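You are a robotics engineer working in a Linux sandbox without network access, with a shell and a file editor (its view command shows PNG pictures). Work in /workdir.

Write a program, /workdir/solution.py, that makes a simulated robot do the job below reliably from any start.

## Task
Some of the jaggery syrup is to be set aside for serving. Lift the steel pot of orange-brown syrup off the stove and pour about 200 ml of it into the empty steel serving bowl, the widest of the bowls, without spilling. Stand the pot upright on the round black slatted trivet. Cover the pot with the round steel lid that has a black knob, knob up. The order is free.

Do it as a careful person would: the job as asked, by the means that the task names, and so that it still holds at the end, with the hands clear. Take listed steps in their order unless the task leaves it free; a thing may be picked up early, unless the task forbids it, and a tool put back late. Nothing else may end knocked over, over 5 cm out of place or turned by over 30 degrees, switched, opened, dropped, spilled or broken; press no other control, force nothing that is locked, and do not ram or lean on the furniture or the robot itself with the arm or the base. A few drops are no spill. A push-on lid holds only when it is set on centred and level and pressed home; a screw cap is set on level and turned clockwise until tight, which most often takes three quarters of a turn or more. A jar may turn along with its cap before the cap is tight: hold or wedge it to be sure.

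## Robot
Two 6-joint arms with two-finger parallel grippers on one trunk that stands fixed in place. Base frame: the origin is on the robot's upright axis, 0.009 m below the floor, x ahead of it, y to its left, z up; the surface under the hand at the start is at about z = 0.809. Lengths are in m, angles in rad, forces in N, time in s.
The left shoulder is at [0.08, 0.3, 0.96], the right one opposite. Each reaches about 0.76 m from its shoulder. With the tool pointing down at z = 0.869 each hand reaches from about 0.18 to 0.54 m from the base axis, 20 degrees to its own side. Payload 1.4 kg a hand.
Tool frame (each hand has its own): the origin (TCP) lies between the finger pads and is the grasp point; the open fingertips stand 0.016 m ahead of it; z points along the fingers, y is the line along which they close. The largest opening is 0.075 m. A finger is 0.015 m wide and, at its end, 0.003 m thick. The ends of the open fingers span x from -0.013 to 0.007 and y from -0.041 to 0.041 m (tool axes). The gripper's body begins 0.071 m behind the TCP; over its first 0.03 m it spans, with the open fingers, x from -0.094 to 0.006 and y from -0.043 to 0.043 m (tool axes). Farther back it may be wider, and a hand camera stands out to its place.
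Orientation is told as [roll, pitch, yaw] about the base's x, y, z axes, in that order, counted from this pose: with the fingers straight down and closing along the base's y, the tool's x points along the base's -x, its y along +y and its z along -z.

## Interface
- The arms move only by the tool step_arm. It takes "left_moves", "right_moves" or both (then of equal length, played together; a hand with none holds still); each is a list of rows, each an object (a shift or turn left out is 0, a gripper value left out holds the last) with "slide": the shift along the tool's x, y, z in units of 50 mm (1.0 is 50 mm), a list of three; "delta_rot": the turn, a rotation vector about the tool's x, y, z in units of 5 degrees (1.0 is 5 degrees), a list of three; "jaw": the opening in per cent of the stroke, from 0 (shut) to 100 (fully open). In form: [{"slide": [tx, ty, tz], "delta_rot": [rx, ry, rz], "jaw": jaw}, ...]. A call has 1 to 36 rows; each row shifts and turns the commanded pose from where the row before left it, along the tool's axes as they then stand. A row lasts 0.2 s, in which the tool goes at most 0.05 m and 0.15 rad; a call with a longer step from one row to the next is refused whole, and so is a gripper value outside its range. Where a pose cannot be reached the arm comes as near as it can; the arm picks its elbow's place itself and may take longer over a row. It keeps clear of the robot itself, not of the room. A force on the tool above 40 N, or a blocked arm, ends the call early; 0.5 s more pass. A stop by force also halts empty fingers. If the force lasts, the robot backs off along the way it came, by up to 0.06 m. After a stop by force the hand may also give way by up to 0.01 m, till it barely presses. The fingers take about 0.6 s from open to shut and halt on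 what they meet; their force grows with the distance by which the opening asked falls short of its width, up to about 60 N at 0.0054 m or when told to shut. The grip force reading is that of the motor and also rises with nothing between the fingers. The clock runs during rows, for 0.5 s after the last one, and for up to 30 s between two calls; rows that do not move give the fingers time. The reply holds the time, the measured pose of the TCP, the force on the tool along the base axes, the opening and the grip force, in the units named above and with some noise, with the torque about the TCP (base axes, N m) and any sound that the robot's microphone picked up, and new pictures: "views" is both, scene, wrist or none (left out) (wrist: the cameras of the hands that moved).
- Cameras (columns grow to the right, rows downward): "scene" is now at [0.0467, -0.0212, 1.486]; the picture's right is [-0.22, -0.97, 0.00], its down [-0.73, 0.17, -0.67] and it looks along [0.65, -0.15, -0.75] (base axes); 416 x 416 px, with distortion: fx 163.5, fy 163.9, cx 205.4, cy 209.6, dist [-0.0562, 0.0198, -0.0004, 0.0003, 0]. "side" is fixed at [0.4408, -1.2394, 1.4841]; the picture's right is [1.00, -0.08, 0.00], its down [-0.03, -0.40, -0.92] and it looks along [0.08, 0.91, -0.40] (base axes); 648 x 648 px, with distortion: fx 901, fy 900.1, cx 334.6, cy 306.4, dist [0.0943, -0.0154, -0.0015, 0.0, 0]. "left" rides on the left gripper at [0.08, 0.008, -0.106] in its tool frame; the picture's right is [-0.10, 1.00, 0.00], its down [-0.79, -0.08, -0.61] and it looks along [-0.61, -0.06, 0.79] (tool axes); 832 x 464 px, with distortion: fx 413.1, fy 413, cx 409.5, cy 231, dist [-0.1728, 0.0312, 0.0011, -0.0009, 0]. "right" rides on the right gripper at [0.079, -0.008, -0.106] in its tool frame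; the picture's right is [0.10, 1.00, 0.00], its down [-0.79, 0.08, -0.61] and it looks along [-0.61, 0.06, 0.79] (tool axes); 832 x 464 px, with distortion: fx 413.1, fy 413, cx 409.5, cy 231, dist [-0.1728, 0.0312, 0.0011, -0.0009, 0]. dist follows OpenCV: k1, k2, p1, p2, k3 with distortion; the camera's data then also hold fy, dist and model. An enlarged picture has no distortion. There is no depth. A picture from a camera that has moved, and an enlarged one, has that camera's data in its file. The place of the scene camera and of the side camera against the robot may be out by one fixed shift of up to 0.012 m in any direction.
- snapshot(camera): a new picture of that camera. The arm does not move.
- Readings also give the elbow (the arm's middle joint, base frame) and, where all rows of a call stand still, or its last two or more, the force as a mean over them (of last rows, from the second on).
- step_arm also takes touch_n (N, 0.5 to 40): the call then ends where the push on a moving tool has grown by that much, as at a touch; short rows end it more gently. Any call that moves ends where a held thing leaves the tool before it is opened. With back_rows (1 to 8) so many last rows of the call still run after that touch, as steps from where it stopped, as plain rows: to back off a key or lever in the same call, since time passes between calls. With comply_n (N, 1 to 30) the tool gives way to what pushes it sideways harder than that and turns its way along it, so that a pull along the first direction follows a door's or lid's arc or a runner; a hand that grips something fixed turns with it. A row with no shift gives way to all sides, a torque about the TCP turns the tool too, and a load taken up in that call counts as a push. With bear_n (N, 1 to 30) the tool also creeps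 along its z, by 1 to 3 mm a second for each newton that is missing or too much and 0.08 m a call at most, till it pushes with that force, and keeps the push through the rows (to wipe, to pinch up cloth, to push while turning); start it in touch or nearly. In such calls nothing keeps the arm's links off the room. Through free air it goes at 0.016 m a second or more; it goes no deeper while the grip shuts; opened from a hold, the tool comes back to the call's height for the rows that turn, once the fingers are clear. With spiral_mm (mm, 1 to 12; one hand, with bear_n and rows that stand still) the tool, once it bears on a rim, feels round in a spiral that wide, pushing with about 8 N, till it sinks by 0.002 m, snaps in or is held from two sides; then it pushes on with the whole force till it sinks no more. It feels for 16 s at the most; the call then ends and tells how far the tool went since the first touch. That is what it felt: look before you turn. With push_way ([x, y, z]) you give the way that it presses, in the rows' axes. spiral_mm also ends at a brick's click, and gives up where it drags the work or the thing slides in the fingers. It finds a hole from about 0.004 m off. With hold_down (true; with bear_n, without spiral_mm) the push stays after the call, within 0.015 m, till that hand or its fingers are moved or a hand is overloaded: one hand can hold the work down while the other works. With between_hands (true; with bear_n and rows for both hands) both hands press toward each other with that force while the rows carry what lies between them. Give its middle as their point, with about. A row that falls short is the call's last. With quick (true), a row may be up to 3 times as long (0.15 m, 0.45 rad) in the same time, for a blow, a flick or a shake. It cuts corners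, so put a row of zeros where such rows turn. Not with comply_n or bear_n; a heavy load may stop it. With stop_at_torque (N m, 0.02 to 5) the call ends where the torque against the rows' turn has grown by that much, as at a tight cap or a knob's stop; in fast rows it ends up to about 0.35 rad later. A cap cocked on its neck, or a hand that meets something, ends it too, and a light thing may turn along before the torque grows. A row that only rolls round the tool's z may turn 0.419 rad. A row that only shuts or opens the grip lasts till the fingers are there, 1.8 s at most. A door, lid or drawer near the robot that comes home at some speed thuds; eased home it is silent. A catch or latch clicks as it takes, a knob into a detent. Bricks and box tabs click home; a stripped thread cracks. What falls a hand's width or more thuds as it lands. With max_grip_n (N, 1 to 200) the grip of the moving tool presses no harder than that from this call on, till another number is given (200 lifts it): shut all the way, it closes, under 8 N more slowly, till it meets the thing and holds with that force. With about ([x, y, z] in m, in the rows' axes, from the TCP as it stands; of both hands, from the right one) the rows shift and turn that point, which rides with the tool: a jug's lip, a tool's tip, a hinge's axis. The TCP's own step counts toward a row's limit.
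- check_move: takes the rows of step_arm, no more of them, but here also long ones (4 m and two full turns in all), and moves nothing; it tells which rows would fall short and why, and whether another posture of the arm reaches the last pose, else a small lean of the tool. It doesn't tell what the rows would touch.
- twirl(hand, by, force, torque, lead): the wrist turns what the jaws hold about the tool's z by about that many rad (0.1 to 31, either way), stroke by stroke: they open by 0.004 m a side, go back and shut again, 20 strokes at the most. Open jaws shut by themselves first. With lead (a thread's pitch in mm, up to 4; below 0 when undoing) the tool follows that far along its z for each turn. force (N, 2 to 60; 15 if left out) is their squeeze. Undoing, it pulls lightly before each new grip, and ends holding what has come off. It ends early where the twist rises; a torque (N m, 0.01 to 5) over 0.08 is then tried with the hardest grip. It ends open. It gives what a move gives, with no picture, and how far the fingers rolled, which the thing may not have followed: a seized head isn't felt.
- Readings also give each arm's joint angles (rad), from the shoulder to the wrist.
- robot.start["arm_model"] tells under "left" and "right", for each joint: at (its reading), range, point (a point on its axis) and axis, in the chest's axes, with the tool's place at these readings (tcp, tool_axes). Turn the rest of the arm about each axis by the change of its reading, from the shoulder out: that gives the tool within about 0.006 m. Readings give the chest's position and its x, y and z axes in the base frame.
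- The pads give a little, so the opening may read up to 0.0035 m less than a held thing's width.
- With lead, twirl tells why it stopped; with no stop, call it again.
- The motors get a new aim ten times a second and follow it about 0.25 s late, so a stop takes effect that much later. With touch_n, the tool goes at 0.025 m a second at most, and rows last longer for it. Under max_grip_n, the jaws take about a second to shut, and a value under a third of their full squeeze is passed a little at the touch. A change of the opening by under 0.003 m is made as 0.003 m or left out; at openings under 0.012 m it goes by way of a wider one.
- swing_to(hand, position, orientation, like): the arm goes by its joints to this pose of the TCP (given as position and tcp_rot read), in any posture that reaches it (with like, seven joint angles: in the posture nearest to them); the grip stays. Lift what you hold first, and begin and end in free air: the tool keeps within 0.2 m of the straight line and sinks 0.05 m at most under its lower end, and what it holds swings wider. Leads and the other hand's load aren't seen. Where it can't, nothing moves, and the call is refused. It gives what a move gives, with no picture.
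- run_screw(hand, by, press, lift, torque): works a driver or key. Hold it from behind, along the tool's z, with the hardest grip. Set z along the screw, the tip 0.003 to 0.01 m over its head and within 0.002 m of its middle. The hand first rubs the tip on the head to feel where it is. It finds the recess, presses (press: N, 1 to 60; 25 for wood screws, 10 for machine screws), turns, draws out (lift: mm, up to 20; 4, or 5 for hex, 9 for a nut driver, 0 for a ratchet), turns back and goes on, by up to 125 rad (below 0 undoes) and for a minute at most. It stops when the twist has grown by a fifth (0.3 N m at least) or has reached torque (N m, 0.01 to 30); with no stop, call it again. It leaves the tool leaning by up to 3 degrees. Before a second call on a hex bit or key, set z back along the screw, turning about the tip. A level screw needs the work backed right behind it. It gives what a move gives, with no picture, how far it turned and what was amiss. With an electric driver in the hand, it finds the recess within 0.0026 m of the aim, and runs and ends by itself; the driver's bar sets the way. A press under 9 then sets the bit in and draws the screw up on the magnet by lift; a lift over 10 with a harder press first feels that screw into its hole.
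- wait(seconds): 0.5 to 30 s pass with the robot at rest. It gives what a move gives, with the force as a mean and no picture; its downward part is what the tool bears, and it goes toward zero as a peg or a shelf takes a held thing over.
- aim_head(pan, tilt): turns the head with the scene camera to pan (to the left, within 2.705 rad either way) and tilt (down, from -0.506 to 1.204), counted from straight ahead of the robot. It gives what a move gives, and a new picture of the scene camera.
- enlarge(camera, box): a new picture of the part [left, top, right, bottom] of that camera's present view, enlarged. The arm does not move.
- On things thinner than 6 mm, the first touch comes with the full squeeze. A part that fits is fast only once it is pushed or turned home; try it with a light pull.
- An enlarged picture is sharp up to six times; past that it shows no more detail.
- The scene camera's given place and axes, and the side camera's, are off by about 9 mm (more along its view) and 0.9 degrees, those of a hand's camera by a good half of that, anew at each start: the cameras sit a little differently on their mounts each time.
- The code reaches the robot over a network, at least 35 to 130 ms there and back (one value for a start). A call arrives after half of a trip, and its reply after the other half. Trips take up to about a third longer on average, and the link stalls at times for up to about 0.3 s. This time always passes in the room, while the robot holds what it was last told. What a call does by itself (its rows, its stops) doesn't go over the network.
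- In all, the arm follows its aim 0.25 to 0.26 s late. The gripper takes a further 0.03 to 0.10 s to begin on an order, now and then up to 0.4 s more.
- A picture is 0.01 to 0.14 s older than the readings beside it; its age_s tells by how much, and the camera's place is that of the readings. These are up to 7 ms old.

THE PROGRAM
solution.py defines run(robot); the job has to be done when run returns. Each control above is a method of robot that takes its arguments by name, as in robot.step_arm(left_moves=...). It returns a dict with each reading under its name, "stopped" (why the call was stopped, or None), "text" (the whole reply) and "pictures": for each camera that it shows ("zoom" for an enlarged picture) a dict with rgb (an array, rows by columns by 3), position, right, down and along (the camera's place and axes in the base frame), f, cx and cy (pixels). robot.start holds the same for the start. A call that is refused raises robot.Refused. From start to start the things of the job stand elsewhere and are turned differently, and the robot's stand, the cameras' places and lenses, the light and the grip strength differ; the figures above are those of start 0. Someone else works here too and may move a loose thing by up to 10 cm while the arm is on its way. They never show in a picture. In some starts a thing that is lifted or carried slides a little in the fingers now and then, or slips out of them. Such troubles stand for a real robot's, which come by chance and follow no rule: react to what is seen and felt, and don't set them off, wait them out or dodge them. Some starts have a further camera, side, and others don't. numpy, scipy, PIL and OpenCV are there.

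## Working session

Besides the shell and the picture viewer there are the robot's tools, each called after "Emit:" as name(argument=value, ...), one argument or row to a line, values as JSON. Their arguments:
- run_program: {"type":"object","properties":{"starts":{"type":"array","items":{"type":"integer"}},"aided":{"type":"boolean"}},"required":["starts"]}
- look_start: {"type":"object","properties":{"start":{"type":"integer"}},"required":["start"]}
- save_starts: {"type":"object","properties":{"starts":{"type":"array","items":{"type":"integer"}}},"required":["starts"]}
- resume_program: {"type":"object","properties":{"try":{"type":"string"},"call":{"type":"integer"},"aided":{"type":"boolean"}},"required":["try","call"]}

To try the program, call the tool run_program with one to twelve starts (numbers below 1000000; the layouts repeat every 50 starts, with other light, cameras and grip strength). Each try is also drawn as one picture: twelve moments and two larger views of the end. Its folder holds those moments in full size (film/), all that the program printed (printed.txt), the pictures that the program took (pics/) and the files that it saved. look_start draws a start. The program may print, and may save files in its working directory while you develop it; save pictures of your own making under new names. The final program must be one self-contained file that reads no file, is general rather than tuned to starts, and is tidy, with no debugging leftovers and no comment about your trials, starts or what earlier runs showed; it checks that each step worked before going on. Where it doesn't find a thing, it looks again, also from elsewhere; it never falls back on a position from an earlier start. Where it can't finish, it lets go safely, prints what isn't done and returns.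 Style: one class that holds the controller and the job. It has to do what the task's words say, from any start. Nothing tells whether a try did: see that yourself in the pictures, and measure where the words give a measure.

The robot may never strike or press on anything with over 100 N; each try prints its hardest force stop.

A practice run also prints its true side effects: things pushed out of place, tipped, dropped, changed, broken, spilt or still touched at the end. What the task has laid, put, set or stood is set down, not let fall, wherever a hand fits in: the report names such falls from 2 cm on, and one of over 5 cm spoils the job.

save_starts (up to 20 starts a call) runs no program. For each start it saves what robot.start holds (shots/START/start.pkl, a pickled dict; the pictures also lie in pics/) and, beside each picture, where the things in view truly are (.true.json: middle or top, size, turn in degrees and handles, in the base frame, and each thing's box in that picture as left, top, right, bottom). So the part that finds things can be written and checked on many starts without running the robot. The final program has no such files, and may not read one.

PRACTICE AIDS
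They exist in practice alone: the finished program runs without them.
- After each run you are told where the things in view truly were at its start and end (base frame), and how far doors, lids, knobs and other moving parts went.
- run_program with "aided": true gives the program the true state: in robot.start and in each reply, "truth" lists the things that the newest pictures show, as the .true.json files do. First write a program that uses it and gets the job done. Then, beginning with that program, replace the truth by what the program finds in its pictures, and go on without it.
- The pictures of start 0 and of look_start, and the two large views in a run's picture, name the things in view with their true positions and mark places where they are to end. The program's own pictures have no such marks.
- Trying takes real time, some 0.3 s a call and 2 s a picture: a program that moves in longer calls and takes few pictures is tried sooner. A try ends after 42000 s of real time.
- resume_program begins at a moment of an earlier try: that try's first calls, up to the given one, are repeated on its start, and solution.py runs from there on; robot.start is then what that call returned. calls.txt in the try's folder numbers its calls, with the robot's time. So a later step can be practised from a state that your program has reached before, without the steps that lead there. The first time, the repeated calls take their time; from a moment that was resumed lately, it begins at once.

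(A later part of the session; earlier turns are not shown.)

```bash
cd /workdir && wc dev/p1.py dev/p2.py && cat dev/p2.py
```

```text
  335  2233 15479 dev/p1.py
  672  3888 34411 dev/p2.py
 1007  6121 49890 total


def tool_axes(azimuth, dip, roll=0.0):
    """Axes of a tool that points this way, so far under the horizon, and is rolled so far."""
    return turn(azimuth * UP) @ turn([0, math.pi / 2 + dip, 0]) @ turn(roll * UP)


def rim_axes(azimuth, tipped=0.0):
    """Axes of a held thing when the fingers point this way and its far side is raised so far."""
    return turn(azimuth * UP) @ turn([0, -tipped, 0])


def wrist_of(arm, pose):
    return pose[0] - pose[1] @ WRIST_TO_TCP - arm.shoulder


def joints_for(arm, pose):
    """Joint angles for a pose of the tool, and the room left to the arm's limits (mm or degrees)."""
    wrist, (x, _, z) = wrist_of(arm, pose), pose[1].T
    ahead = heading(bearing(wrist))
    aside = math.asin(np.clip(z @ np.cross(UP, ahead), -1, 1))
    dip = math.atan2(-z[2], z @ ahead)
    out, up = wrist @ ahead - SHOULDER_OFFSET - WRIST * math.cos(dip), wrist[2] + WRIST * math.sin(dip)
    span, slope = math.hypot(out, up), math.atan2(up, out)
    upper, fore = (math.acos(np.clip((a * a + span * span - b * b) / (2 * a * span), -1, 1))
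                   for a, b in ((UPPER_ARM, FOREARM), (FOREARM, UPPER_ARM)))
    shoulder, elbow = math.pi / 2 - slope - upper, ELBOW_STRAIGHT + upper + fore
    unrolled = -ahead * math.sin(dip) - UP * math.cos(dip)
    roll = math.atan2(x @ np.cross(z, unrolled), x @ unrolled)
    joints = np.array([arm.side * bearing(wrist), shoulder, elbow, math.pi / 2 + dip - shoulder - elbow,
                       math.pi / 2 - arm.side * aside, arm.side * roll])
    sag = 4 + 12 * math.cos(aside)
    wrist_base = wrist - WRIST * (ahead * math.cos(dip) - UP * math.sin(dip))
    corner = wrist + pose[1] @ (WRIST_TO_TCP + HAND_CORNER)
    off_stand = min((point[::2] - STAND_EDGE).max() - radius
                    for point, radius in ((wrist_base, 0.035), (wrist, 0.035), (corner, 0.0)))
    room = min(np.minimum(joints - arm.low, arm.high - joints).min() / DEG - 5,
               (joints[3] - arm.low[3]) / DEG - sag, 72 - abs(aside) / DEG, 1000 * (USABLE_SPAN - span),
               500 * min(wrist @ ahead - 0.14, off_stand, apart(wrist, (0, -2 * arm.shoulder[1])) - 0.12))
    return joints, room


def chain(arm, joints):
    """The tool's pose at these joint angles, a point on each joint's axis, and the axes."""
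    ahead = heading(arm.side * joints[0])
    left = np.cross(UP, ahead)
    upper, fore, hand, unrolled = (ahead * math.sin(a) + UP * math.cos(a) for a in (
        joints[1], joints[1:3].sum() - ELBOW_STRAIGHT, joints[1:4].sum(), joints[1:4].sum() + math.pi / 2))
    points = arm.shoulder + np.cumsum([0 * UP, SHOULDER_OFFSET * ahead, UPPER_ARM * upper,
                                       FOREARM * fore, WRIST * hand, 0 * UP], 0)
    z = hand * math.sin(joints[4]) + arm.side * left * math.cos(joints[4])
    x = turn(arm.side * joints[5] * z) @ unrolled
    rotation = np.column_stack([x, np.cross(z, x), z])
    axes = np.array([arm.side * UP, left, left, left, arm.side * unrolled, arm.side * z])
    return (points[-1] + rotation @ WRIST_TO_TCP, rotation), points, axes


def way_between(arm, start, end, speed):
    """Poses for rows that start and stop softly; the wrist goes round the shoulder, not through it."""
    a, b = wrist_of(arm, start), wrist_of(arm, end)
    sweep = bearing(b) - bearing(a)
    back = turn(-sweep * UP)
    twist = turn_of(start[1].T @ back @ end[1])
    length = np.linalg.norm(end[0] - start[0]) + 0.3 * np.linalg.norm(twist)
    count = max(3, math.ceil(max(length, 0.6 * math.sqrt(length)) / speed / ROW_SECONDS))
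    poses = []
    for share in (1 - np.cos(np.linspace(0, math.pi, count + 1)[1:])) / 2:
        swept = turn(share * sweep * UP)
        rotation = swept @ start[1] @ turn(share * twist)
        poses.append((arm.shoulder + swept @ (a + share * (back @ b - a)) + rotation @ WRIST_TO_TCP, rotation))
    return poses


def rows_between(start, end):
    """Rows of step_arm that lead from one pose to another."""
    shift, twist = end[0] - start[0], turn_of(start[1].T @ end[1])
    count = 1 + int(max(np.linalg.norm(shift) / 0.048, np.linalg.norm(twist) / 0.145))
    return [{"slide": (shift @ start[1] @ turn(twist * k / count) / count / 0.05).tolist(),
             "delta_rot": (twist / count / (5 * DEG)).tolist()} for k in range(count)]


def torque_terms(arm, joints):
    """What weight, friction and steady offsets (the arm's model) each add to the joints' torques."""
    (position, rotation), points, axes = chain(arm, joints)
    lever = (np.cross(position + rotation @ arm.load_centre - points, UP) * axes).sum(1)
    friction = FRICTION + LOAD_FRICTION * np.abs(arm.model[0] * lever)
    return np.column_stack([lever, np.diag(friction * arm.sliding), np.diag(FRICTION)]), friction


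def pot_grasp(centre, azimuth):
    """The tool lies along the sloping flange, with its camera to the left."""
    return centre + turn(azimuth * UP) @ GRIPS["pot"].point, tool_axes(azimuth, 10 * DEG, math.pi / 2)


def lid_grasp(centre, azimuth, dip):
    return centre + turn(azimuth * UP) @ GRIPS["lid"].point, tool_axes(azimuth, dip)


def pouring_pose(bowl, azimuth, tilt):
    """Centre and axes of the pot's rim when it is tipped to the left with its lip over the bowl."""
    axes = turn(azimuth * UP) @ turn(tilt * heading(POUR_ANGLE + math.pi / 2))
    height = HEIGHT["pot"] * math.cos(tilt) - 0.02 * math.sin(tilt) + 0.028
    lip = bowl + height * UP - 0.012 * heading(azimuth + POUR_ANGLE)
    return lip - CIRCLES["pot"][0][0] * axes @ heading(POUR_ANGLE), axes


def ready_pose(bowl, azimuth):
    """The pot as it is carried, beside the bowl and a little higher than when it pours."""
    return pouring_pose(bowl, azimuth, 25 * DEG)[0] + 0.015 * UP, rim_axes(azimuth, GRIPS["pot"].tipped)


def standing_pose(centre, azimuth, tipped):
    """The pot tipped back, or below zero forward, on the edge of its foot."""
    edge = np.array([-math.copysign(CIRCLES["pot"][-1][0], tipped), 0.0, -HEIGHT["pot"]])
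    axes = rim_axes(azimuth, tipped)
    return centre + (rim_axes(azimuth) - axes) @ edge, axes


class SyrupServer:
    """The controller of both arms and the job."""

    def __init__(self, robot):
        self.robot = robot
        self.readings = robot.start
        self.arms = [self.describe_arm(hand) for hand in SIDE]
        self.head_view = None
        self.head_tilt_error = np.eye(3)
        self.things = {}
        self.counter_height = self.burner = self.lid_place = None
        self.grip = None
        self.pot_gaps = {}
        self.poured = 0.0
        self.pour_tilt = 0.0
        self.stove_distance = STOVE_DISTANCE

    # Arms

    def describe_arm(self, hand):
        model = self.readings["arm_model"][hand]
        low, high = np.delete(model["range"], 2, 0).T
        shoulder = np.r_[model["point"][0][:2], model["point"][1][2]] + self.readings["chest position"]
        arm = SimpleNamespace(hand=hand, side=SIDE[hand], low=low, high=high, shoulder=shoulder,
                              model=np.r_[0.0, [0.85] * 6, [0.0] * 6], doubt=np.diag(MODEL_DOUBT ** 2),
                              sliding=np.zeros(6), load_centre=np.zeros(3), camera_shift=None)
        arm.aim = self.pose(arm)
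        return arm

    def pose(self, arm):
        rotation = Rotation.from_euler("xyz", self.readings[arm.hand + "_tcp_rot"]).as_matrix()
        return np.array(self.readings[arm.hand + "_position"]), rotation @ FINGERS_DOWN

    def aim_for(self, arm, joints):
        """The pose to command so that the soft joints come to these angles; the elbow stays bent."""
        joints = joints + torque_terms(arm, joints)[0] @ arm.model / STIFFNESS
        joints[1:4] += max(ELBOW_STRAIGHT + LEAST_BEND - joints[2], 0) * np.array([-0.5, 1, -0.5])
        return chain(arm, np.clip(joints, arm.low + 0.02, arm.high - 0.02))[0]

    def play(self, arm, rows):
        for first in range(0, len(rows), 36):
            self.readings = self.robot.step_arm(**{arm.hand + "_moves": rows[first:first + 36]})
            lost = self.grip and self.gap(arm) < GRIPS[self.grip.name].gaps[0]
            if lost:
                self.forget_load()
            if self.readings["stopped"]:
                arm.aim = self.pose(arm)
            if lost or self.readings["stopped"]:
                raise RuntimeError("the load left the fingers" if lost else self.readings["stopped"])

    def gap(self, arm):
        return self.readings[arm.hand + "_finger_gap"]

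    def set_jaw(self, arm, opening):
        self.play(arm, [{"jaw": opening}] * 2)

    def move(self, arm, pose, speed=0.12, weight=None, free=True):
        """Leads the tool to a pose, while the weight that it bears may change. Only a move that
        ends in free air teaches the model."""
        start = self.pose(arm)
        way = way_between(arm, start, pose, speed)
        weights = np.linspace(arm.model[0], arm.model[0] if weight is None else weight, len(way) + 1)
        joints, rows = joints_for(arm, start)[0], []
        for step, arm.model[0] in zip(way, weights[1:]):
            before, joints = joints, joints_for(arm, step)[0]
            arm.sliding = np.clip(arm.sliding + (joints - before) / 0.0015, -1, 1)
            last, arm.aim = arm.aim, self.aim_for(arm, joints)
            rows += rows_between(last, arm.aim)
        self.play(arm, rows)
        if free and "out of reach" not in self.readings["text"]:
            self.learn(arm)

    def learn(self, arm):
        """A Kalman step on the arm's model, from how far the joints rest off their command."""
        joints = joints_for(arm, self.pose(arm))[0]
        terms, friction = torque_terms(arm, joints)
        torques = STIFFNESS * (joints_for(arm, arm.aim)[0] - joints)
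        arm.doubt += np.diag(np.r_[0.04 * arm.model[0], [0.02] * 6, [0.2] * 6] ** 2)
        noise = np.diag((friction * (1.15 - np.abs(arm.sliding))) ** 2)
        gain = arm.doubt @ terms.T @ np.linalg.inv(terms @ arm.doubt @ terms.T + noise)
        arm.model += gain @ (torques - terms @ arm.model)
        arm.doubt -= gain @ terms @ arm.doubt

    def settle(self, arm, pose, speed=0.12, within=0.003):
        for _ in range(3):
            self.move(arm, pose, speed)
            if np.linalg.norm(self.pose(arm)[0] - pose[0]) < within:
                return

    def park(self, arm):
        """Lifts the empty hand and takes it to its own side, out of the head's view."""
        position, rotation = self.pose(arm)
        if position[2] < 0.98:
            steeper = turn_onto(rotation[:, 2], unit(np.minimum(rotation[:, 2], [1, 1, -0.6])))
            self.move(arm, (np.r_[position[:2], 1.0], steeper @ rotation), 0.15, free=False)
        arm.aim = arm.shoulder + [0.02, -0.32 * arm.side, 0.09], tool_axes(-1.5 * arm.side, 1.2)
        self.readings = self.robot.swing_to(
            hand=arm.hand, position=arm.aim[0].tolist(), like=np.insert(joints_for(arm, arm.aim)[0], 2, 0).tolist(),
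            orientation=Rotation.from_matrix(arm.aim[1] @ FINGERS_DOWN).as_euler("xyz").tolist())

    # Eyes

    def levelled(self, pic):
        axes = np.column_stack([self.head_view[key] for key in CAMERA_AXES])
        return {**pic, **{key: axes @ self.head_tilt_error @ axes.T @ pic[key] for key in CAMERA_AXES}}

    def close_up(self, centre, half=0.16):
        view = self.levelled(self.head_view)
        size = np.array(view["rgb"].shape[1::-1])
        width = min(round(2 * half * view["f"] / np.linalg.norm(centre - view["position"])), size.min())
        corner = np.clip(np.round(project(view, centre) - width / 2), 0, size - width)
        box = [int(v) for v in (*corner, *(corner + width))]
        return self.levelled(self.robot.enlarge(camera="scene", box=box)["pictures"]["zoom"])

    def find(self, name, *feet):
        """Looks about for a thing whose foot is at about one of these heights."""
        heights = np.array(feet) + HEIGHT[name]
        for pan, tilt in HEAD_POSES:
            self.readings = self.robot.aim_head(pan=pan, tilt=tilt)
            self.head_view = self.readings["pictures"]["scene"]
            for centre in candidates(self.levelled(self.head_view), name, heights):
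                pic = self.close_up(centre)
                rim = fit_rim(pic, name, centre, span=0.015, depth=0.06)
                if (rim.seen > 0.6 and np.abs(rim.centre[2] - heights).min() < 0.025
                        and likeness(pic, name, rim.centre[None])[0] > 0.3):
                    self.things[name] = rim
                    return rim
        raise RuntimeError(f"the {name} is not to be seen")

    def survey(self):
        """Finds the things, and from their level rims the head camera's own tilt."""
        self.park(self.arms[1])
        for name in ("bowl", "lid", "trivet"):
            self.find(name, *COUNTER_HEIGHTS)
        self.find("pot", *(self.things["bowl"].centre[2] - HEIGHT["bowl"] + STOVE_HEIGHTS))
        level = turn_onto(unit(sum(self.things[name].normal for name in ("bowl", "lid", "pot"))), UP)
        axes = np.column_stack([self.head_view[key] for key in CAMERA_AXES])
        self.head_tilt_error = axes.T @ level @ axes @ self.head_tilt_error
        eye = self.head_view["position"]
        for rim in self.things.values():
            rim.centre, rim.normal = eye + level @ (rim.centre - eye), UP
        self.counter_height = np.mean([self.things[name].centre[2] - HEIGHT[name] for name in ("bowl", "lid")])
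        self.burner = self.things["pot"].centre - HEIGHT["pot"] * UP
        self.lid_place = self.things["lid"].centre

    def still_there(self, name, pic=None, least=0.3):
        """Whether a thing that the arm may partly hide lies where it was last seen."""
        known = self.things[name]
        rim = fit_rim(pic or self.close_up(known.centre), name, known.centre, known.normal, 0.008, 0, 0)
        if rim.seen < least or apart(rim.centre, known.centre) > 0.012:
            return False
        known.centre = rim.centre
        return True

    def seen_elsewhere(self, name):
        """Whether a thing that the hand may hide altogether shows at a new place."""
        centre = self.things[name].centre
        pic = self.close_up(centre, 0.2)
        if self.still_there(name, pic, 0.2):
            return False
        rim = fit_rim(pic, name, centre, span=0.11, depth=0, tilt=0)
        return rim.seen > 0.35 and apart(rim.centre, centre) > 0.012

    def hand_view(self, arm):
        pic = self.robot.snapshot(camera=arm.hand)["pictures"][arm.hand]
        if arm.camera_shift is None:
            return pic
        return {**pic, "position": pic["position"] + self.pose(arm)[1] @ arm.camera_shift}

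    def raise_hand(self, arm, azimuth):
        """Brings the open hand high over the counter; the first time, it checks its camera there."""
        self.set_jaw(arm, 100)
        for dip in (25, 15, 5):
            self.move(arm, (arm.shoulder + 0.19 * UP + 0.48 * heading(azimuth), tool_axes(azimuth, dip * DEG)), 0.2)
< truncated lines 298-385 >
...s it hangs."""
        for _ in range(4):
            if self.room_for(centre, axes) < -20:
                raise RuntimeError(f"the place for the {self.grip.name} is out of reach")
            self.settle(self.arm, self.tool_for(centre, axes), speed, within)
            if not self.track():
                raise RuntimeError(f"the {self.grip.name} is not to be seen in the hand")
            seen_centre, seen_axes = self.held_pose()
            there = (apart(seen_centre, centre) < within and abs(seen_centre[2] - centre[2]) < 2 * within
                     and np.linalg.norm(seen_axes[:, 2] - axes[:, 2]) < 2.5 * DEG)
            if there or (self.grip.name == "pot" and self.hold_is_poor()):
                return
        if np.linalg.norm(seen_centre - centre) > within + 0.015:
            raise RuntimeError(f"the {self.grip.name} does not come to its place")

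    def take_weight(self):
        centre, axes = self.held_pose()
        self.move(self.arm, self.tool_for(centre + 0.006 * UP, axes), 0.03, GRIPS[self.grip.name].weight, free=False)

    def carry_over(self, place, azimuth):
        """Carries the held thing higher than the stove and all that lies on the counter."""
        centre, axes = self.held_pose()
        height = self.burner[2] + HEIGHT[self.grip.name] + 0.06
        if centre[2] < height - 0.02:
            self.move(self.arm, self.tool_for(*self.carried(np.r_[centre[:2], height], bearing(axes[:, 0]))))
        self.settle(self.arm, self.tool_for(*self.carried(np.r_[place[:2], height], azimuth)), 0.14, 0.015)
        self.track()

    def set_down(self, centre, axes):
        """Lowers the held thing till its support bears it, and lets go."""
        self.move(self.arm, self.tool_for(centre + 0.002 * UP, axes), 0.04, free=False)
        self.move(self.arm, self.tool_for(centre - 0.004 * UP, axes), 0.02, 0.0, free=False)
        self.forget_load()
        self.withdraw(self.arm)

    def put_back(self):
        """Sets what is held where it was taken."""
        home, azimuth = self.grip.home
        if apart(self.held_pose()[0], home) > 0.05:
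            self.carry_over(home, azimuth)
        centre, axes = standing_pose(home, azimuth, -self.droop() if self.grip.name == "pot" else 0.0)
        self.settle(self.arm, self.tool_for(centre + 0.02 * UP, axes))
        self.track()
        self.set_down(centre, axes)

    def forget_load(self):
        self.grip = None
        self.arm.model[0] = self.arm.doubt[0] = self.arm.doubt[:, 0] = 0.0

    def withdraw(self, arm):
        """Eases the joints, so that the hand won't spring, opens it and backs it off."""
        last, arm.aim = arm.aim, self.pose(arm)
        arm.sliding = np.zeros(6)
        self.play(arm, rows_between(last, arm.aim))
        self.play(arm, [{"jaw": opening} for opening in (40, 55, 70, 80)])
        position, rotation = self.pose(arm)
        self.move(arm, (position - 0.042 * rotation[:, 2], rotation), 0.08)

    # The pot

    def pinch_pot(self, further_turn):
        """Pinches the pot's flange, with the fingertips right up to its wall. A pot at the very end
        of the arm's reach is first drawn a little nearer."""
        pot = self.find("pot", self.burner[2], self.counter_height + HEIGHT["trivet"]).centre
        self.arm = arm = self.arms[0]

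        def merit(azimuth):
            room = min(joints_for(arm, pot_grasp(pot - back * heading(azimuth), azimuth))[1] for back in (0, 0.07))
            return min(room, 22) - 5 * abs(azimuth - bearing(pot - arm.shoulder))

        azimuth = max(POT_AZIMUTHS + further_turn, key=merit)
        if merit(azimuth) < -30 or pot[0] < ROBOT_DISTANCE + 0.03:
            raise RuntimeError("the pot is out of reach")
        self.raise_hand(arm, bearing(pot - arm.shoulder))
        position, rotation = pot_grasp(pot, azimuth)
        self.move(arm, (position + rotation @ [0.04, 0, -0.08] + 0.05 * UP, rotation), 0.2)
        centre, skew = self.sight(arm, "pot", pot)
        position, rotation = pot_grasp(centre, azimuth)
        self.set_jaw(arm, 50)
        self.settle(arm, (position - 0.035 * rotation[:, 2], skew @ rotation))
        if not self.still_there("pot"):
            raise RuntimeError("the pot is not where it was")
        self.move(arm, (position, skew @ rotation), 0.06, free=False)
        if joints_for(arm, (position, skew @ rotation))[0][2] < ELBOW_STRAIGHT + 0.5:
            self.set_jaw(arm, 0)
            position = position - 0.022 * heading(azimuth)
            self.move(arm, (self.pose(arm)[0] - 0.022 * heading(azimuth), skew @ rotation), 0.04, free=False)
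        self.set_jaw(arm, 16)
        self.move(arm, (position + 0.007 * heading(azimuth), skew @ rotation), 0.04, free=False)
        self.grasp(arm, "pot", azimuth)

    def take_pot(self):
        """Lifts the pot a little, tipped back. Where the fingers give under it, other places on the
        flange are tried, and at last the firmest of them."""
        further_turn = min(REGRASP_TURNS, key=lambda option: self.pot_gaps.get(option, FIRM_GAP))
        untried = further_turn not in self.pot_gaps
        self.pinch_pot(further_turn)
        pot, azimuth = self.held_pose()[0], self.grip.home[1]
        self.take_weight()
        lifted = standing_pose(pot + 0.015 * UP, azimuth, GRIPS["pot"].tipped)[0]
        self.bring(*self.carried(lifted, azimuth), 0.012, 0.08)
        self.pot_gaps[further_turn] = self.gap(self.arm)
        if untried and self.gap(self.arm) > FIRM_GAP:
            self.put_back()
            raise RuntimeError("the pot pries the fingers open")

    def hold_pot_clear(self):
        """Has the pot well in hand before its burner, where it hides neither bowl nor trivet."""
        if self.grip is None:
            self.take_pot()
        if self.hold_is_poor() and self.poured < ENOUGH_ML:
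            self.put_back()
            raise RuntimeError("the pot slid in the fingers")
        azimuth = bearing(self.burner - self.arm.shoulder)
        place = self.arm.shoulder + EASY_REACH * heading(azimuth)
        if apart(self.held_pose()[0], place) > 0.02:
            self.carry_over(place, azimuth)

    def find_bowl(self):
        if not self.still_there("bowl", least=0.6):
            self.find("bowl", self.counter_height)
        return self.things["bowl"]

    def bowl_is_filled(self):
        if self.pour_tilt > 0:
            if self.grip:
                self.hold_pot_clear()
            bowl = self.find_bowl()
            self.poured = syrup_in(self.close_up(bowl.centre, 0.11), bowl) or self.poured
        return self.poured > ENOUGH_ML

    def pour(self):
        """Pours from the right of the bowl, so that the head sees the bowl's far wall."""
        self.hold_pot_clear()
        bowl = self.find_bowl()
        azimuth = self.best_azimuth(
            lambda a: [ready_pose(bowl.centre + 0.06 * UP, a)] + [pouring_pose(bowl.centre, a, t * DEG) for t in (25, 45)],
            bearing(bowl.centre - self.head_view["position"]) - 18 * DEG)
        ready = self.carried(ready_pose(bowl.centre, azimuth)[0], azimuth)
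        self.carry_over(ready[0], azimuth)
        self.bring(*ready, 0.012)
        try:
            self.tip_till_full(bowl, azimuth)
        finally:
            if self.grip:
                self.tip_back(bowl, azimuth, ready)

    def tip_till_full(self, bowl, azimuth):
        """Tips the pot by ever smaller steps. While no level shows, the weight lost stands in for it."""
        full_weight = self.arm.model[0] + SYRUP_N_PER_ML * self.poured
        self.pour_tilt = max(self.pour_tilt, np.interp(self.arm.model[0], *SAFE_TILTS) * DEG)
        while self.poured < WANTED_ML - 13:
            if self.pour_tilt > 75 * DEG:
                raise RuntimeError("no more syrup comes")
            if self.hold_is_poor():
                raise RuntimeError("the pot slid in the fingers")
            centre, axes = pouring_pose(bowl.centre, azimuth, self.pour_tilt)
            self.move(self.arm, self.tool_for(centre, axes), 0.08)
            pic = self.close_up(0.6 * centre + 0.4 * bowl.centre, 0.18)
            if not self.still_there("bowl", pic):
                raise RuntimeError("the bowl is not where it was")
            self.track(pic)
            weighed = (full_weight - self.arm.model[0]) / SYRUP_N_PER_ML
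            self.poured = syrup_in(pic, bowl) or max(self.poured, weighed)
            self.pour_tilt += np.clip((WANTED_ML - self.poured - 18) / 70, 0.4, 2.0) * DEG

    def tip_back(self, bowl, azimuth, ready):
        """Ends the flow, lets the lip drip off over the bowl, and rights the pot."""
        self.pour_tilt -= 2 * DEG
        self.move(self.arm, self.tool_for(*pouring_pose(bowl.centre, azimuth, 0.68 * self.pour_tilt)))
        self.readings = self.robot.wait(seconds=3)
        self.move(self.arm, self.tool_for(*ready))

    def stand_pot(self):
        """Sets the pot on the trivet: a little off the middle where the stove or the robot is close,
        and far edge first where the hand has too little room to come down level."""
        self.hold_pot_clear()
        trivet = self.find("trivet", self.counter_height).centre
        place = trivet + HEIGHT["pot"] * UP
        before_stove = self.burner[0] - self.stove_distance
        place[0] += np.clip(np.clip(place[0], ROBOT_DISTANCE, before_stove) - place[0], -0.025, 0.01)
        liked = bearing(place - self.arm.shoulder) + 0.3
        for tipped in np.arange(0, -9, -2) * DEG:
            azimuth = self.best_azimuth(lambda a: [standing_pose(place, a, tipped)], liked)
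            if self.room_for(*standing_pose(place, azimuth, tipped)) > 2:
                break
        over = np.array([max(place[0], before_stove - 0.02), place[1], place[2] + 0.18])
        self.carry_over(over, self.best_azimuth(lambda a: [(over, rim_axes(a, GRIPS["pot"].tipped))], azimuth))
        if self.seen_elsewhere("trivet"):
            raise RuntimeError("the trivet is not where it was")
        self.move(self.arm, self.tool_for(*self.carried(place + 0.055 * UP, azimuth)))
        self.bring(*standing_pose(place + 0.022 * UP, azimuth, tipped / 2), 0.005)
        self.set_down(*standing_pose(place, azimuth, min(tipped, math.asin(self.held_pose()[1][2, 0]))))
        self.stove_distance += 0.008

    def pot_stands(self):
        if self.grip:
            return False
        trivet = self.things["trivet"].centre
        pot = self.find("pot", trivet[2], self.burner[2])
        return (apart(pot.centre, trivet) < 0.035 and lean(pot.normal) < 2.5 * DEG
                and abs(pot.centre[2] - HEIGHT["pot"] - trivet[2]) < 0.01)

    # The lid

    def take_lid(self, pot):
        """Takes the lid by its knob, as steeply as the arm can both here and over the pot. If it was
        shifted, it may lie under something, and is first drawn back toward its free place."""
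        lid = self.find("lid", self.counter_height, pot[2]).centre

        def merit(option):
            arm, dip = option
            poses = [lid_grasp(at, bearing(at - arm.shoulder), dip) for at in (lid + 0.04 * UP, pot + 0.06 * UP)]
            camera_room = 1000 * (apart(poses[0][0] + poses[0][1] @ HAND_CAMERA, pot) - 0.115)
            room = min(*(joints_for(arm, pose)[1] for pose in poses), camera_room, 15)
            return room + dip + 25 * (arm.hand == "left" and room > -10)

        self.arm, dip = max(((arm, dip * DEG) for arm in self.arms for dip in range(45, 61)), key=merit)
        if merit((self.arm, dip)) < -25:
            raise RuntimeError("the lid is out of reach")
        arm, azimuth = self.arm, bearing(lid - self.arm.shoulder)
        self.raise_hand(arm, azimuth)
        centre, skew = lid, np.eye(3)
        for height in (0.08, 0.04):
            position, rotation = lid_grasp(centre, azimuth, dip)
            self.move(arm, (position + height * UP - 0.015 * heading(azimuth), skew @ rotation), 0.15)
            centre, skew = self.sight(arm, "lid", centre)
        if apart(centre, position) > 0.016:
            raise RuntimeError("the lid is not where it was")
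        position, rotation = lid_grasp(centre, azimuth, dip)
        self.set_jaw(arm, 70)
        self.move(arm, (position, skew @ rotation), 0.06, free=False)
        self.grasp(arm, "lid", azimuth)
        lid = self.held_pose()[0]
        free = lid + (self.lid_place - lid) * [0.8, 0.8, 0] * (apart(lid, self.lid_place) < 0.12)
        self.take_weight()
        self.move(arm, self.tool_for(free + 0.012 * UP, rim_axes(azimuth)), 0.08)
        self.bring(np.r_[free[:2], max(lid[2], pot[2]) + 0.045] - 0.02 * heading(azimuth), rim_axes(azimuth), 0.012)

    def cover_pot(self):
        pot = self.things["pot"]
        if self.grip is None:
            self.take_lid(pot.centre)
        axes = rim_axes(bearing(pot.centre - self.arm.shoulder))
        self.bring(pot.centre + 0.045 * UP + [-0.03, -0.17 * self.arm.side, 0], axes, 0.015)
        if not self.still_there("pot", least=0.45):
            pot = self.find("pot", pot.centre[2] - HEIGHT["pot"])
        self.bring(pot.centre + 0.04 * UP, axes, 0.005)
        self.move(self.arm, self.tool_for(pot.centre + 0.02 * UP, axes), 0.06)
        self.set_down(pot.centre + 0.004 * UP, axes)

    def lid_sits(self):
        if self.grip:
            return False
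        pot = self.things["pot"].centre
        lid = self.find("lid", self.counter_height, pot[2])
        return apart(lid.centre, pot) < 0.007 and lean(lid.normal) < 2 * DEG

    # The job

    def attempt(self, step, is_done, tries):
        """Runs a step till a look with clear hands shows it done; gives the trouble if it never is."""
        trouble = None
        for tries_left in range(tries, -1, -1):
            try:
                if self.grip is None:
                    self.park(self.arm)
                if is_done():
                    return None
                if tries_left:
                    step()
                    trouble = "the outcome does not look right"
            except (RuntimeError, self.robot.Refused) as error:
                trouble = str(error)
        return trouble

    def run(self):
        steps = (("find the things", self.survey, lambda: self.burner is not None),
                 ("pour the syrup", self.pour, self.bowl_is_filled),
                 ("stand the pot on the trivet", self.stand_pot, self.pot_stands),
                 ("cover the pot", self.cover_pot, self.lid_sits))
        for done, (_, step, is_done) in enumerate(steps):
            trouble = self.attempt(step, is_done, 8)
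            if trouble:
                self.attempt(self.put_back, lambda: self.grip is None, 2)
                print(f"Not done, as {trouble}: {', '.join(name for name, _, _ in steps[done:])}.")
                return
        print(f"Done: about {self.poured:.0f} ml are in the bowl, and the covered pot stands on the trivet.")


def run(robot):
    SyrupServer(robot).run()
```

```bash
cd /workdir && sed -n 295,390p dev/p2.py
```

```text
                arm.camera_shift = camera_offset(self.hand_view(arm), self.pose(arm))
            if arm.camera_shift is not None:
                return

    def sight(self, arm, name, guess):
        """Where a level rim lies for this arm, and the turn from true directions to its readings."""
        position = self.pose(arm)[0]
        rim = fit_rim(self.hand_view(arm), name, guess, span=0.045, depth=0.03, tilt=0.1)
        if rim.seen < 0.42 or lean(rim.normal) > 10 * DEG:
            raise RuntimeError(f"the {name} is not where it was")
        skew = turn_onto(UP, rim.normal)
        return position + (rim.centre - position) @ skew, skew

    # Holding

    def grasp(self, arm, name, azimuth):
        """Shuts the fingers on a thing and notes how it lies in the hand."""
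        self.set_jaw(arm, 0)
        spec, centre = GRIPS[name], self.things[name].centre
        position, rotation = self.pose(arm)
        if not spec.gaps[0] < self.gap(arm) < spec.gaps[1]:
            self.withdraw(arm)
            raise RuntimeError(f"the fingers missed the {name}")
        axes = turn_onto(UP, self.things[name].normal) @ turn(azimuth * UP)
        self.grip = SimpleNamespace(name=name, tool=axes.T @ rotation, first_tool=axes.T @ rotation,
                                    shift=centre + axes @ spec.point - position, home=(centre, azimuth))
        if not self.still_there(name):
            self.grip.shift = np.zeros(3)
            self.track()
        arm.load_centre = (spec.weight_centre - spec.point) @ self.grip.tool
        arm.doubt[0, 0] = (0.3 * spec.weight) ** 2

    def held_pose(self):
        """Centre and axes of the held thing's rim, as the head camera would see them."""
        position, rotation = self.pose(self.arm)
        axes = rotation @ self.grip.tool.T
        return position + self.grip.shift - axes @ GRIPS[self.grip.name].point, axes

    def tool_for(self, centre, axes):
        return centre + axes @ GRIPS[self.grip.name].point - self.grip.shift, axes @ self.grip.tool

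    def room_for(self, centre, axes):
        """The room left to the arm's limits and to the bowl when the held thing has this pose."""
        position, rotation = self.tool_for(centre, axes)
        corner = position + rotation @ HAND_CORNER - self.things["bowl"].centre
        off_bowl = max(np.linalg.norm(corner[:2]) - 0.075, corner[2])
        return min(joints_for(self.arm, (position, rotation))[1], 500 * off_bowl)

    def best_azimuth(self, poses_at, liked):
        """The way to point the held thing, nearest to the liked one, that leaves the arm room."""
        def merit(azimuth):
            return min(15, *(self.room_for(*pose) for pose in poses_at(azimuth))) - 5 * abs(azimuth - liked)
        return max(liked + np.arange(-36, 37, 2) * DEG, key=merit)

    def carried(self, centre, azimuth):
        """The held thing's pose on its way: tipped back, as far as the arm has room for that."""
        poses = [(centre, rim_axes(azimuth, tipped)) for tipped in np.linspace(GRIPS[self.grip.name].tipped, 0, 10)]
        return max(poses, key=lambda pose: min(self.room_for(*pose), 0))

    def track(self, pic=None):
        """Corrects the grip's data by a look at the held thing; tells whether it was seen."""
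        centre, axes = self.held_pose()
        point = GRIPS[self.grip.name].point
        pic = pic or self.close_up(centre)
        for span, droop in ((0.012, 0.0), (0.045, 0.0), (0.025, 0.2), (0.025, 0.4), (0.025, -0.2)):
            guess = axes @ turn([0, droop, 0])
            rim = fit_rim(pic, self.grip.name, centre + (axes - guess) @ point, guess[:, 2], span, 0.025, 0.1)
            if rim.seen > 0.5:
                break
        else:
            return False
        position, rotation = self.pose(self.arm)
        axes = turn_onto(axes[:, 2], rim.normal) @ axes
        self.grip.tool = axes.T @ rotation
        self.grip.shift = rim.centre + axes @ point - position
        return True

    def droop(self):
        """How far the held thing has tipped forward against the hand since it was grasped."""
        return math.asin(self.grip.tool[2, 2]) - math.asin(self.grip.first_tool[2, 2])

    def hold_is_poor(self):
        return self.gap(self.arm) > GRIPS[self.grip.name].gaps[1] or self.droop() > 11 * DEG

    def bring(self, centre, axes, within, speed=0.1):
        """Carries the held thing to a pose, till the head camera sees it there. A pot that has
        slid in the fingers is left as it hangs."""
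        for _ in range(4):
            if self.room_for(centre, axes) < -20:
                raise RuntimeError(f"the place for the {self.grip.name} is out of reach")
            self.settle(self.arm, self.tool_for(centre, axes), speed, within)
            if not self.track():
                raise RuntimeError(f"the {self.grip.name} is not to be seen in the hand")
            seen_centre, seen_axes = self.held_pose()
            there = (apart(seen_centre, centre) < within and abs(seen_centre[2] - centre[2]) < 2 * within
                     and np.linalg.norm(seen_axes[:, 2] - axes[:, 2]) < 2.5 * DEG)
```

```bash
cd /workdir && sed -n 1,140p dev/p1.py; cat dev/hook.py; cat dev/mk.sh; cat dev/sumr.py
```

```text
"""Pour 200 ml of syrup into the serving bowl, stand the pot on the trivet and cover it.

Every thing of the job has a round rim of known size, so one picture gives its place and
tilt. A hand's camera guides each grasp. The head camera watches what is carried together
with its goal, and reads the amount poured from the level in the bowl. The soft joints are
led with a model of load and friction that is learnt from the readings on the way.
"""
import math
from types import SimpleNamespace

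import cv2
import numpy as np
from scipy import ndimage
from scipy.spatial.transform import Rotation

UP = np.array([0.0, 0.0, 1.0])
DEG = math.pi / 180

# Things: circles as (radius, height over the rim), the rim first; the rim's height over the foot.
CIRCLES = {
    "pot": ((0.0902, 0.0), (0.0735, -0.004), (0.0685, -0.0700)),
    "bowl": ((0.0637, 0.0),),
    "trivet": ((0.0763, 0.0), (0.0705, 0.0)),
    "lid": ((0.0920, 0.0),),
}
HEIGHT = {"pot": 0.074, "bowl": 0.0545, "trivet": 0.015, "lid": 0.005}
BOWL_DEPTH, BOWL_FLOOR_RADIUS, BOWL_FLARE = 0.0538, 0.0470, 0.225
KNOB_HEIGHT = 0.016
WANTED_ML, ENOUGH_ML = 200.0, 180.0
SYRUP_N_PER_ML = 0.012
# Weights of the pot (N), and the tilts (degrees) at which it is not yet pouring.
SAFE_TILTS = (6.0, 8.5, 13.0), (35.0, 25.0, 4.0)
# The way in which the pot pours, counted to the left from the way in which the fingers point.
POUR_ANGLE = 112 * DEG
# How far before its burner the pot's middle has to be for the flange to pass the stove's edge,
# and how far before the robot for the hand to back off past the head's post.
STOVE_DISTANCE, ROBOT_DISTANCE = 0.246, 0.34

# Grips: the point to take and the weight's centre (in the rim's axes, x along the fingers), a first
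# guess of the weight (N), the gaps that tell of a good hold, and how far the thing is carried
# tipped back: so the pot's weight seats its sloping flange in the fingers.
GRIPS = {
    "pot": SimpleNamespace(point=np.array([-0.089, 0.0, -0.001]), weight_centre=-0.05 * UP,
                           weight=8.5, gaps=(0.0008, 0.0045), tipped=18 * DEG),
    "lid": SimpleNamespace(point=np.array([-0.004, 0.0, KNOB_HEIGHT + 0.002]), weight_centre=0 * UP,
                           weight=1.7, gaps=(0.016, 0.03), tipped=0.0),
}

# The ways from which the pot may be taken, the turns to try where it pries the fingers open,
# and the widest gap of a firm hold.
POT_AZIMUTHS = np.arange(-88, 90, 22.5) * DEG
REGRASP_TURNS = (0.0, -7 * DEG, 7 * DEG)
FIRM_GAP = 0.00315

# Looking: pan and tilt of the head, and the heights at which to seek the counter and, over it, the stove.
HEAD_POSES = ((0.0, 0.88), (0.0, 0.88), (-0.35, 0.95), (0.35, 0.95), (0.0, 0.65))
CAMERA_AXES = ("right", "down", "along")
COUNTER_HEIGHTS = np.array([0.775, 0.80, 0.825])
STOVE_HEIGHTS = np.array([0.12, 0.145, 0.17])

# Arms: link lengths, joint stiffness (N m / rad) and a first guess of joint friction (N m).
SIDE = {"left": -1, "right": 1}
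SHOULDER_OFFSET, UPPER_ARM, FOREARM, WRIST = 0.02, 0.264, 0.2523, 0.0739
ELBOW_STRAIGHT, LEAST_BEND, USABLE_SPAN = 0.2402, 0.27, 0.508
WRIST_TO_TCP = np.array([0.0437, 0.0, 0.1666])
STIFFNESS = np.array([80.0, 80.0, 80.0, 10.0, 10.0, 10.0])
FRICTION = np.array([0.35, 0.8, 0.5, 0.08, 0.045, 0.04])
LOAD_FRICTION = np.array([0.0, 0.12, 0.12, 0.03, 0.03, 0.03])
MODEL_DOUBT = np.array([0.0] + [0.25] * 6 + [0.4] * 6)
ROW_SECONDS = 0.2
FINGERS_DOWN = np.diag([-1.0, 1.0, -1.0])
HAND_CAMERA = np.array([0.08, 0.0, -0.106])
HAND_CORNER = np.array([-0.094, -0.06, -0.075])
FINGERTIPS = np.array([[0.003, -0.039, 0.013], [0.003, 0.039, 0.013]])
# The front edge of the robot's stand (x and z from the shoulder), and an easy reach for the pot.
STAND_EDGE = np.array([0.125, -0.10])
EASY_REACH = 0.69


def unit(v):
    return v / np.linalg.norm(v, axis=-1, keepdims=True)


def turn(rotvec):
    return Rotation.from_rotvec(rotvec).as_matrix()


def turn_of(matrix):
    return Rotation.from_matrix(matrix).as_rotvec()


def turn_onto(a, b):
    """The shortest rotation that takes the direction a to b."""
    axis = np.cross(a, b)
    sine = np.linalg.norm(axis)
    return turn(axis * math.atan2(sine, a @ b) / max(sine, 1e-9))


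def heading(angle):
    return np.array([math.cos(angle), math.sin(angle), 0.0])


def bearing(v):
    return math.atan2(v[1], v[0])


def apart(a, b):
    """Distance of two places, seen from above."""
    return math.hypot(a[0] - b[0], a[1] - b[1])


def lean(normal):
    return math.acos(min(1.0, normal[2]))


def project(pic, points):
    """Pixels (column, row) of points of the base frame; far outside for those out of view."""
    d = points - pic["position"]
    depth = np.maximum(d @ pic["along"], 1e-3)
    x, y = d @ pic["right"] / depth, d @ pic["down"] / depth
    if pic.get("dist") is not None:
        k1, k2, p1, p2, k3 = pic["dist"]
        r2 = np.minimum(x * x + y * y, 4.0)
        gain = 1 + r2 * (k1 + r2 * (k2 + r2 * k3))
        x, y = (x * gain + 2 * p1 * x * y + p2 * (r2 + 2 * x * x),
                y * gain + 2 * p2 * x * y + p1 * (r2 + 2 * y * y))
    return np.stack([pic["cx"] + pic["f"] * x, pic["cy"] + pic.get("fy", pic["f"]) * y], -1)


def sample(image, pixels):
    """Values of an image at a grid of pixels, zero outside it."""
    pixels = np.clip(pixels, -9, 9999).astype(np.float32)
    return cv2.remap(image, pixels[..., 0], pixels[..., 1], cv2.INTER_LINEAR)


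def blurred(pic, sigma):
    return cv2.GaussianBlur(pic["rgb"].astype(np.float32), (0, 0), sigma)


def circle(radius, normal=UP, height=0.0, count=120):


# ---- development hook
import pickle, traceback
np.set_printoptions(precision=4, suppress=True, linewidth=220)
_G = SimpleNamespace(truth={}, fresh=set(), n=0, calls=0, srv=None)
_NAMES = {'pot': 'steel pot', 'bowl': 'steel serving bowl', 'trivet': 'trivet', 'lid': 'steel pot lid'}
def _true(name):
    t = _G.truth.get(_NAMES[name])
    return f" TRUE {t['centre']} tilt {t.get('tilt')} yaw {t.get('yaw')} {t.get('foot_top_z')}" if t and _NAMES[name] in _G.fresh else ''
class _Proxy:
    def __init__(s, r): s.r = r; s.start = r.start; s.Refused = r.Refused
    def __getattr__(s, k):
        def f(**a):
            _G.calls += 1
            rep = getattr(s.r, k)(**a)
            if rep.get('pictures'):
                _G.fresh = set()
                for t in rep.get('truth') or []: _G.truth[t['name']] = t; _G.fresh.add(t['name'])
            snd = [l for l in rep.get('text', '').split('\n') if 'sound' in l or 'heard' in l or 'short' in l or 'slid' in l]
            if rep.get('stopped') or snd: print('   !!', _G.calls, k, rep.get('stopped'), snd)
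            return rep
        return f
_fit = fit_rim
def fit_rim(pic, name, centre, *a, **k):
    r = _fit(pic, name, centre, *a, **k)
    print(f'  #{_G.calls} fit {name} {r.centre} d {np.round((r.centre - centre) * 1000)} n {np.round(np.degrees(np.arcsin(r.normal[:2])), 1)} lean {lean(r.normal) / DEG:.1f} seen {r.seen:.2f}' + _true(name))
    pickle.dump(dict(pic=pic, name=name, centre=centre, a=a, k=k, r=r, truth={n: _G.truth[n] for n in _G.fresh}), open(f'f{_G.calls:03d}_{name}.pkl', 'wb'))
    return r
_syr = syrup_in
def syrup_in(pic, bowl):
    v = _syr(pic, bowl); print(f'  #{_G.calls} SYRUP', v and round(v), 'tilt', round(_G.srv.pour_tilt / DEG, 1), 't', _G.srv.readings['time_s'], 'W', round(_G.srv.arm.model[0], 2)); return v
_off = camera_offset
def camera_offset(pic, pose):
    v = _off(pic, pose); print('  cam offset', v); return v
_move = SyrupServer.move
def _mv(self, arm, pose, *a, **k):
    try: _move(self, arm, pose, *a, **k)
    finally:
        p, R = self.pose(arm); q, room = joints_for(arm, pose); L = self.readings
        print(f"    #{_G.calls} mv {arm.hand[0]} t{L['time_s']} to {np.round(pose[0], 3)} room {room:.0f} err {np.round((p - pose[0]) * 1000)} dq {np.round((joints_for(arm, (p, R))[0] - q) / DEG, 1)} s {np.round(arm.sliding).astype(int)} W {arm.model[0]:.1f} F {L[arm.hand + '_ft_force']} gap {self.gap(arm)}")
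SyrupServer.move = _mv
_track = SyrupServer.track
def _tr(self, pic=None):
    ok = _track(self, pic); print(f'  DROOP {self.grip.name} {self.droop() / DEG:.0f} gap {self.gap(self.arm)} force', self.readings[self.arm.hand + '_grip_force']); return ok
SyrupServer.track = _tr
def _wrap(n):
    f = getattr(SyrupServer, n)
    def g(self, *a, **k):
        print('>>', n, '#', _G.calls, [x for x in a if isinstance(x, (str, float))])
        try: return f(self, *a, **k)
        except Exception as e: print('XX', n, repr(e)); raise
    setattr(SyrupServer, n, g)
for _n in ('survey', 'take_pot', 'grasp', 'take_weight', 'pour', 'stand_pot', 'set_down', 'withdraw', 'cover_pot', 'park', 'carry_over', 'put_back', 'tip_back', 'take_lid'):
    if hasattr(SyrupServer, _n): _wrap(_n)
def run(robot):
    import sys
    out = sys.stdout; sys.stdout = open('log.txt', 'w')
    try:
        _G.srv = SyrupServer(_Proxy(robot)); _G.srv.run()
        for a in _G.srv.arms: print('model', a.hand, np.round(a.model, 2))
    except Exception: print(traceback.format_exc())
    sys.stdout.close(); sys.stdout = out
    import re
    T = re.sub(r'(?<=\S) +', ' ', re.sub(r'\.(?=[ \]])', '', open('log.txt').read())).replace('[ ', '[').replace(' ]', ']'); open('log.txt', 'w').write(T); L = T.split('\n')
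    print('\n'.join([l for l in L if l[:2] in ('XX', 'Do', 'No', 'Tr') or '!!' in l or 'Error' in l][-8:]))
cd /workdir/dev; if [ "$1" = final ]; then cat p1.py p2.py > ../solution.py; else cat p1.py p2.py hook.py $1 > ../solution.py; fi; python3 -m py_compile ../solution.py
import sys,re,glob
for d in sys.argv[1:]:
    L=open(d+'/log.txt').read().split('\n'); print('==',d.split('/')[-1],'|',[l[:22] for l in L if l[:4] in('Done','Not ')])
    ph=''; seen={}; sy=[]; pr=[]; bad=[]
    for l in L:
        if l.startswith('>> ') and l.split()[1] in('survey','take_pot','pour','stand_pot','cover_pot','take_weight'): ph=l.split()[1][:6]
        m=re.search(r'fit (\w+).*seen ([\d.]+)',l)
        if m: seen.setdefault(ph+':'+m[1],[]).append(float(m[2]))
        m=re.search(r'SYRUP (\w+) tilt ([\d.]+).*W ([\d.]+)',l)
        if m and m[2]!='0.0': sy.append(f'{float(m[2]):.0f}:{m[1][:3]}')
        if l.startswith('XX') or '!!' in l or 'offset None' in l: bad.append(l[:90])
        m=re.search(r'DROOP pot (\S+) gap 0.00(\d+)',l)
        if m: pr.append(f'{m[1]}/{m[2]}')
    print('   syrup',' '.join(sy[-3:]),'| droop',' '.join(pr))
    print('   seen',' '.join(f'{k}={min(v):.2f}' for k,v in seen.items() if min(v)<.7))
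    if bad: print('   BAD',len(bad),bad[0])
```

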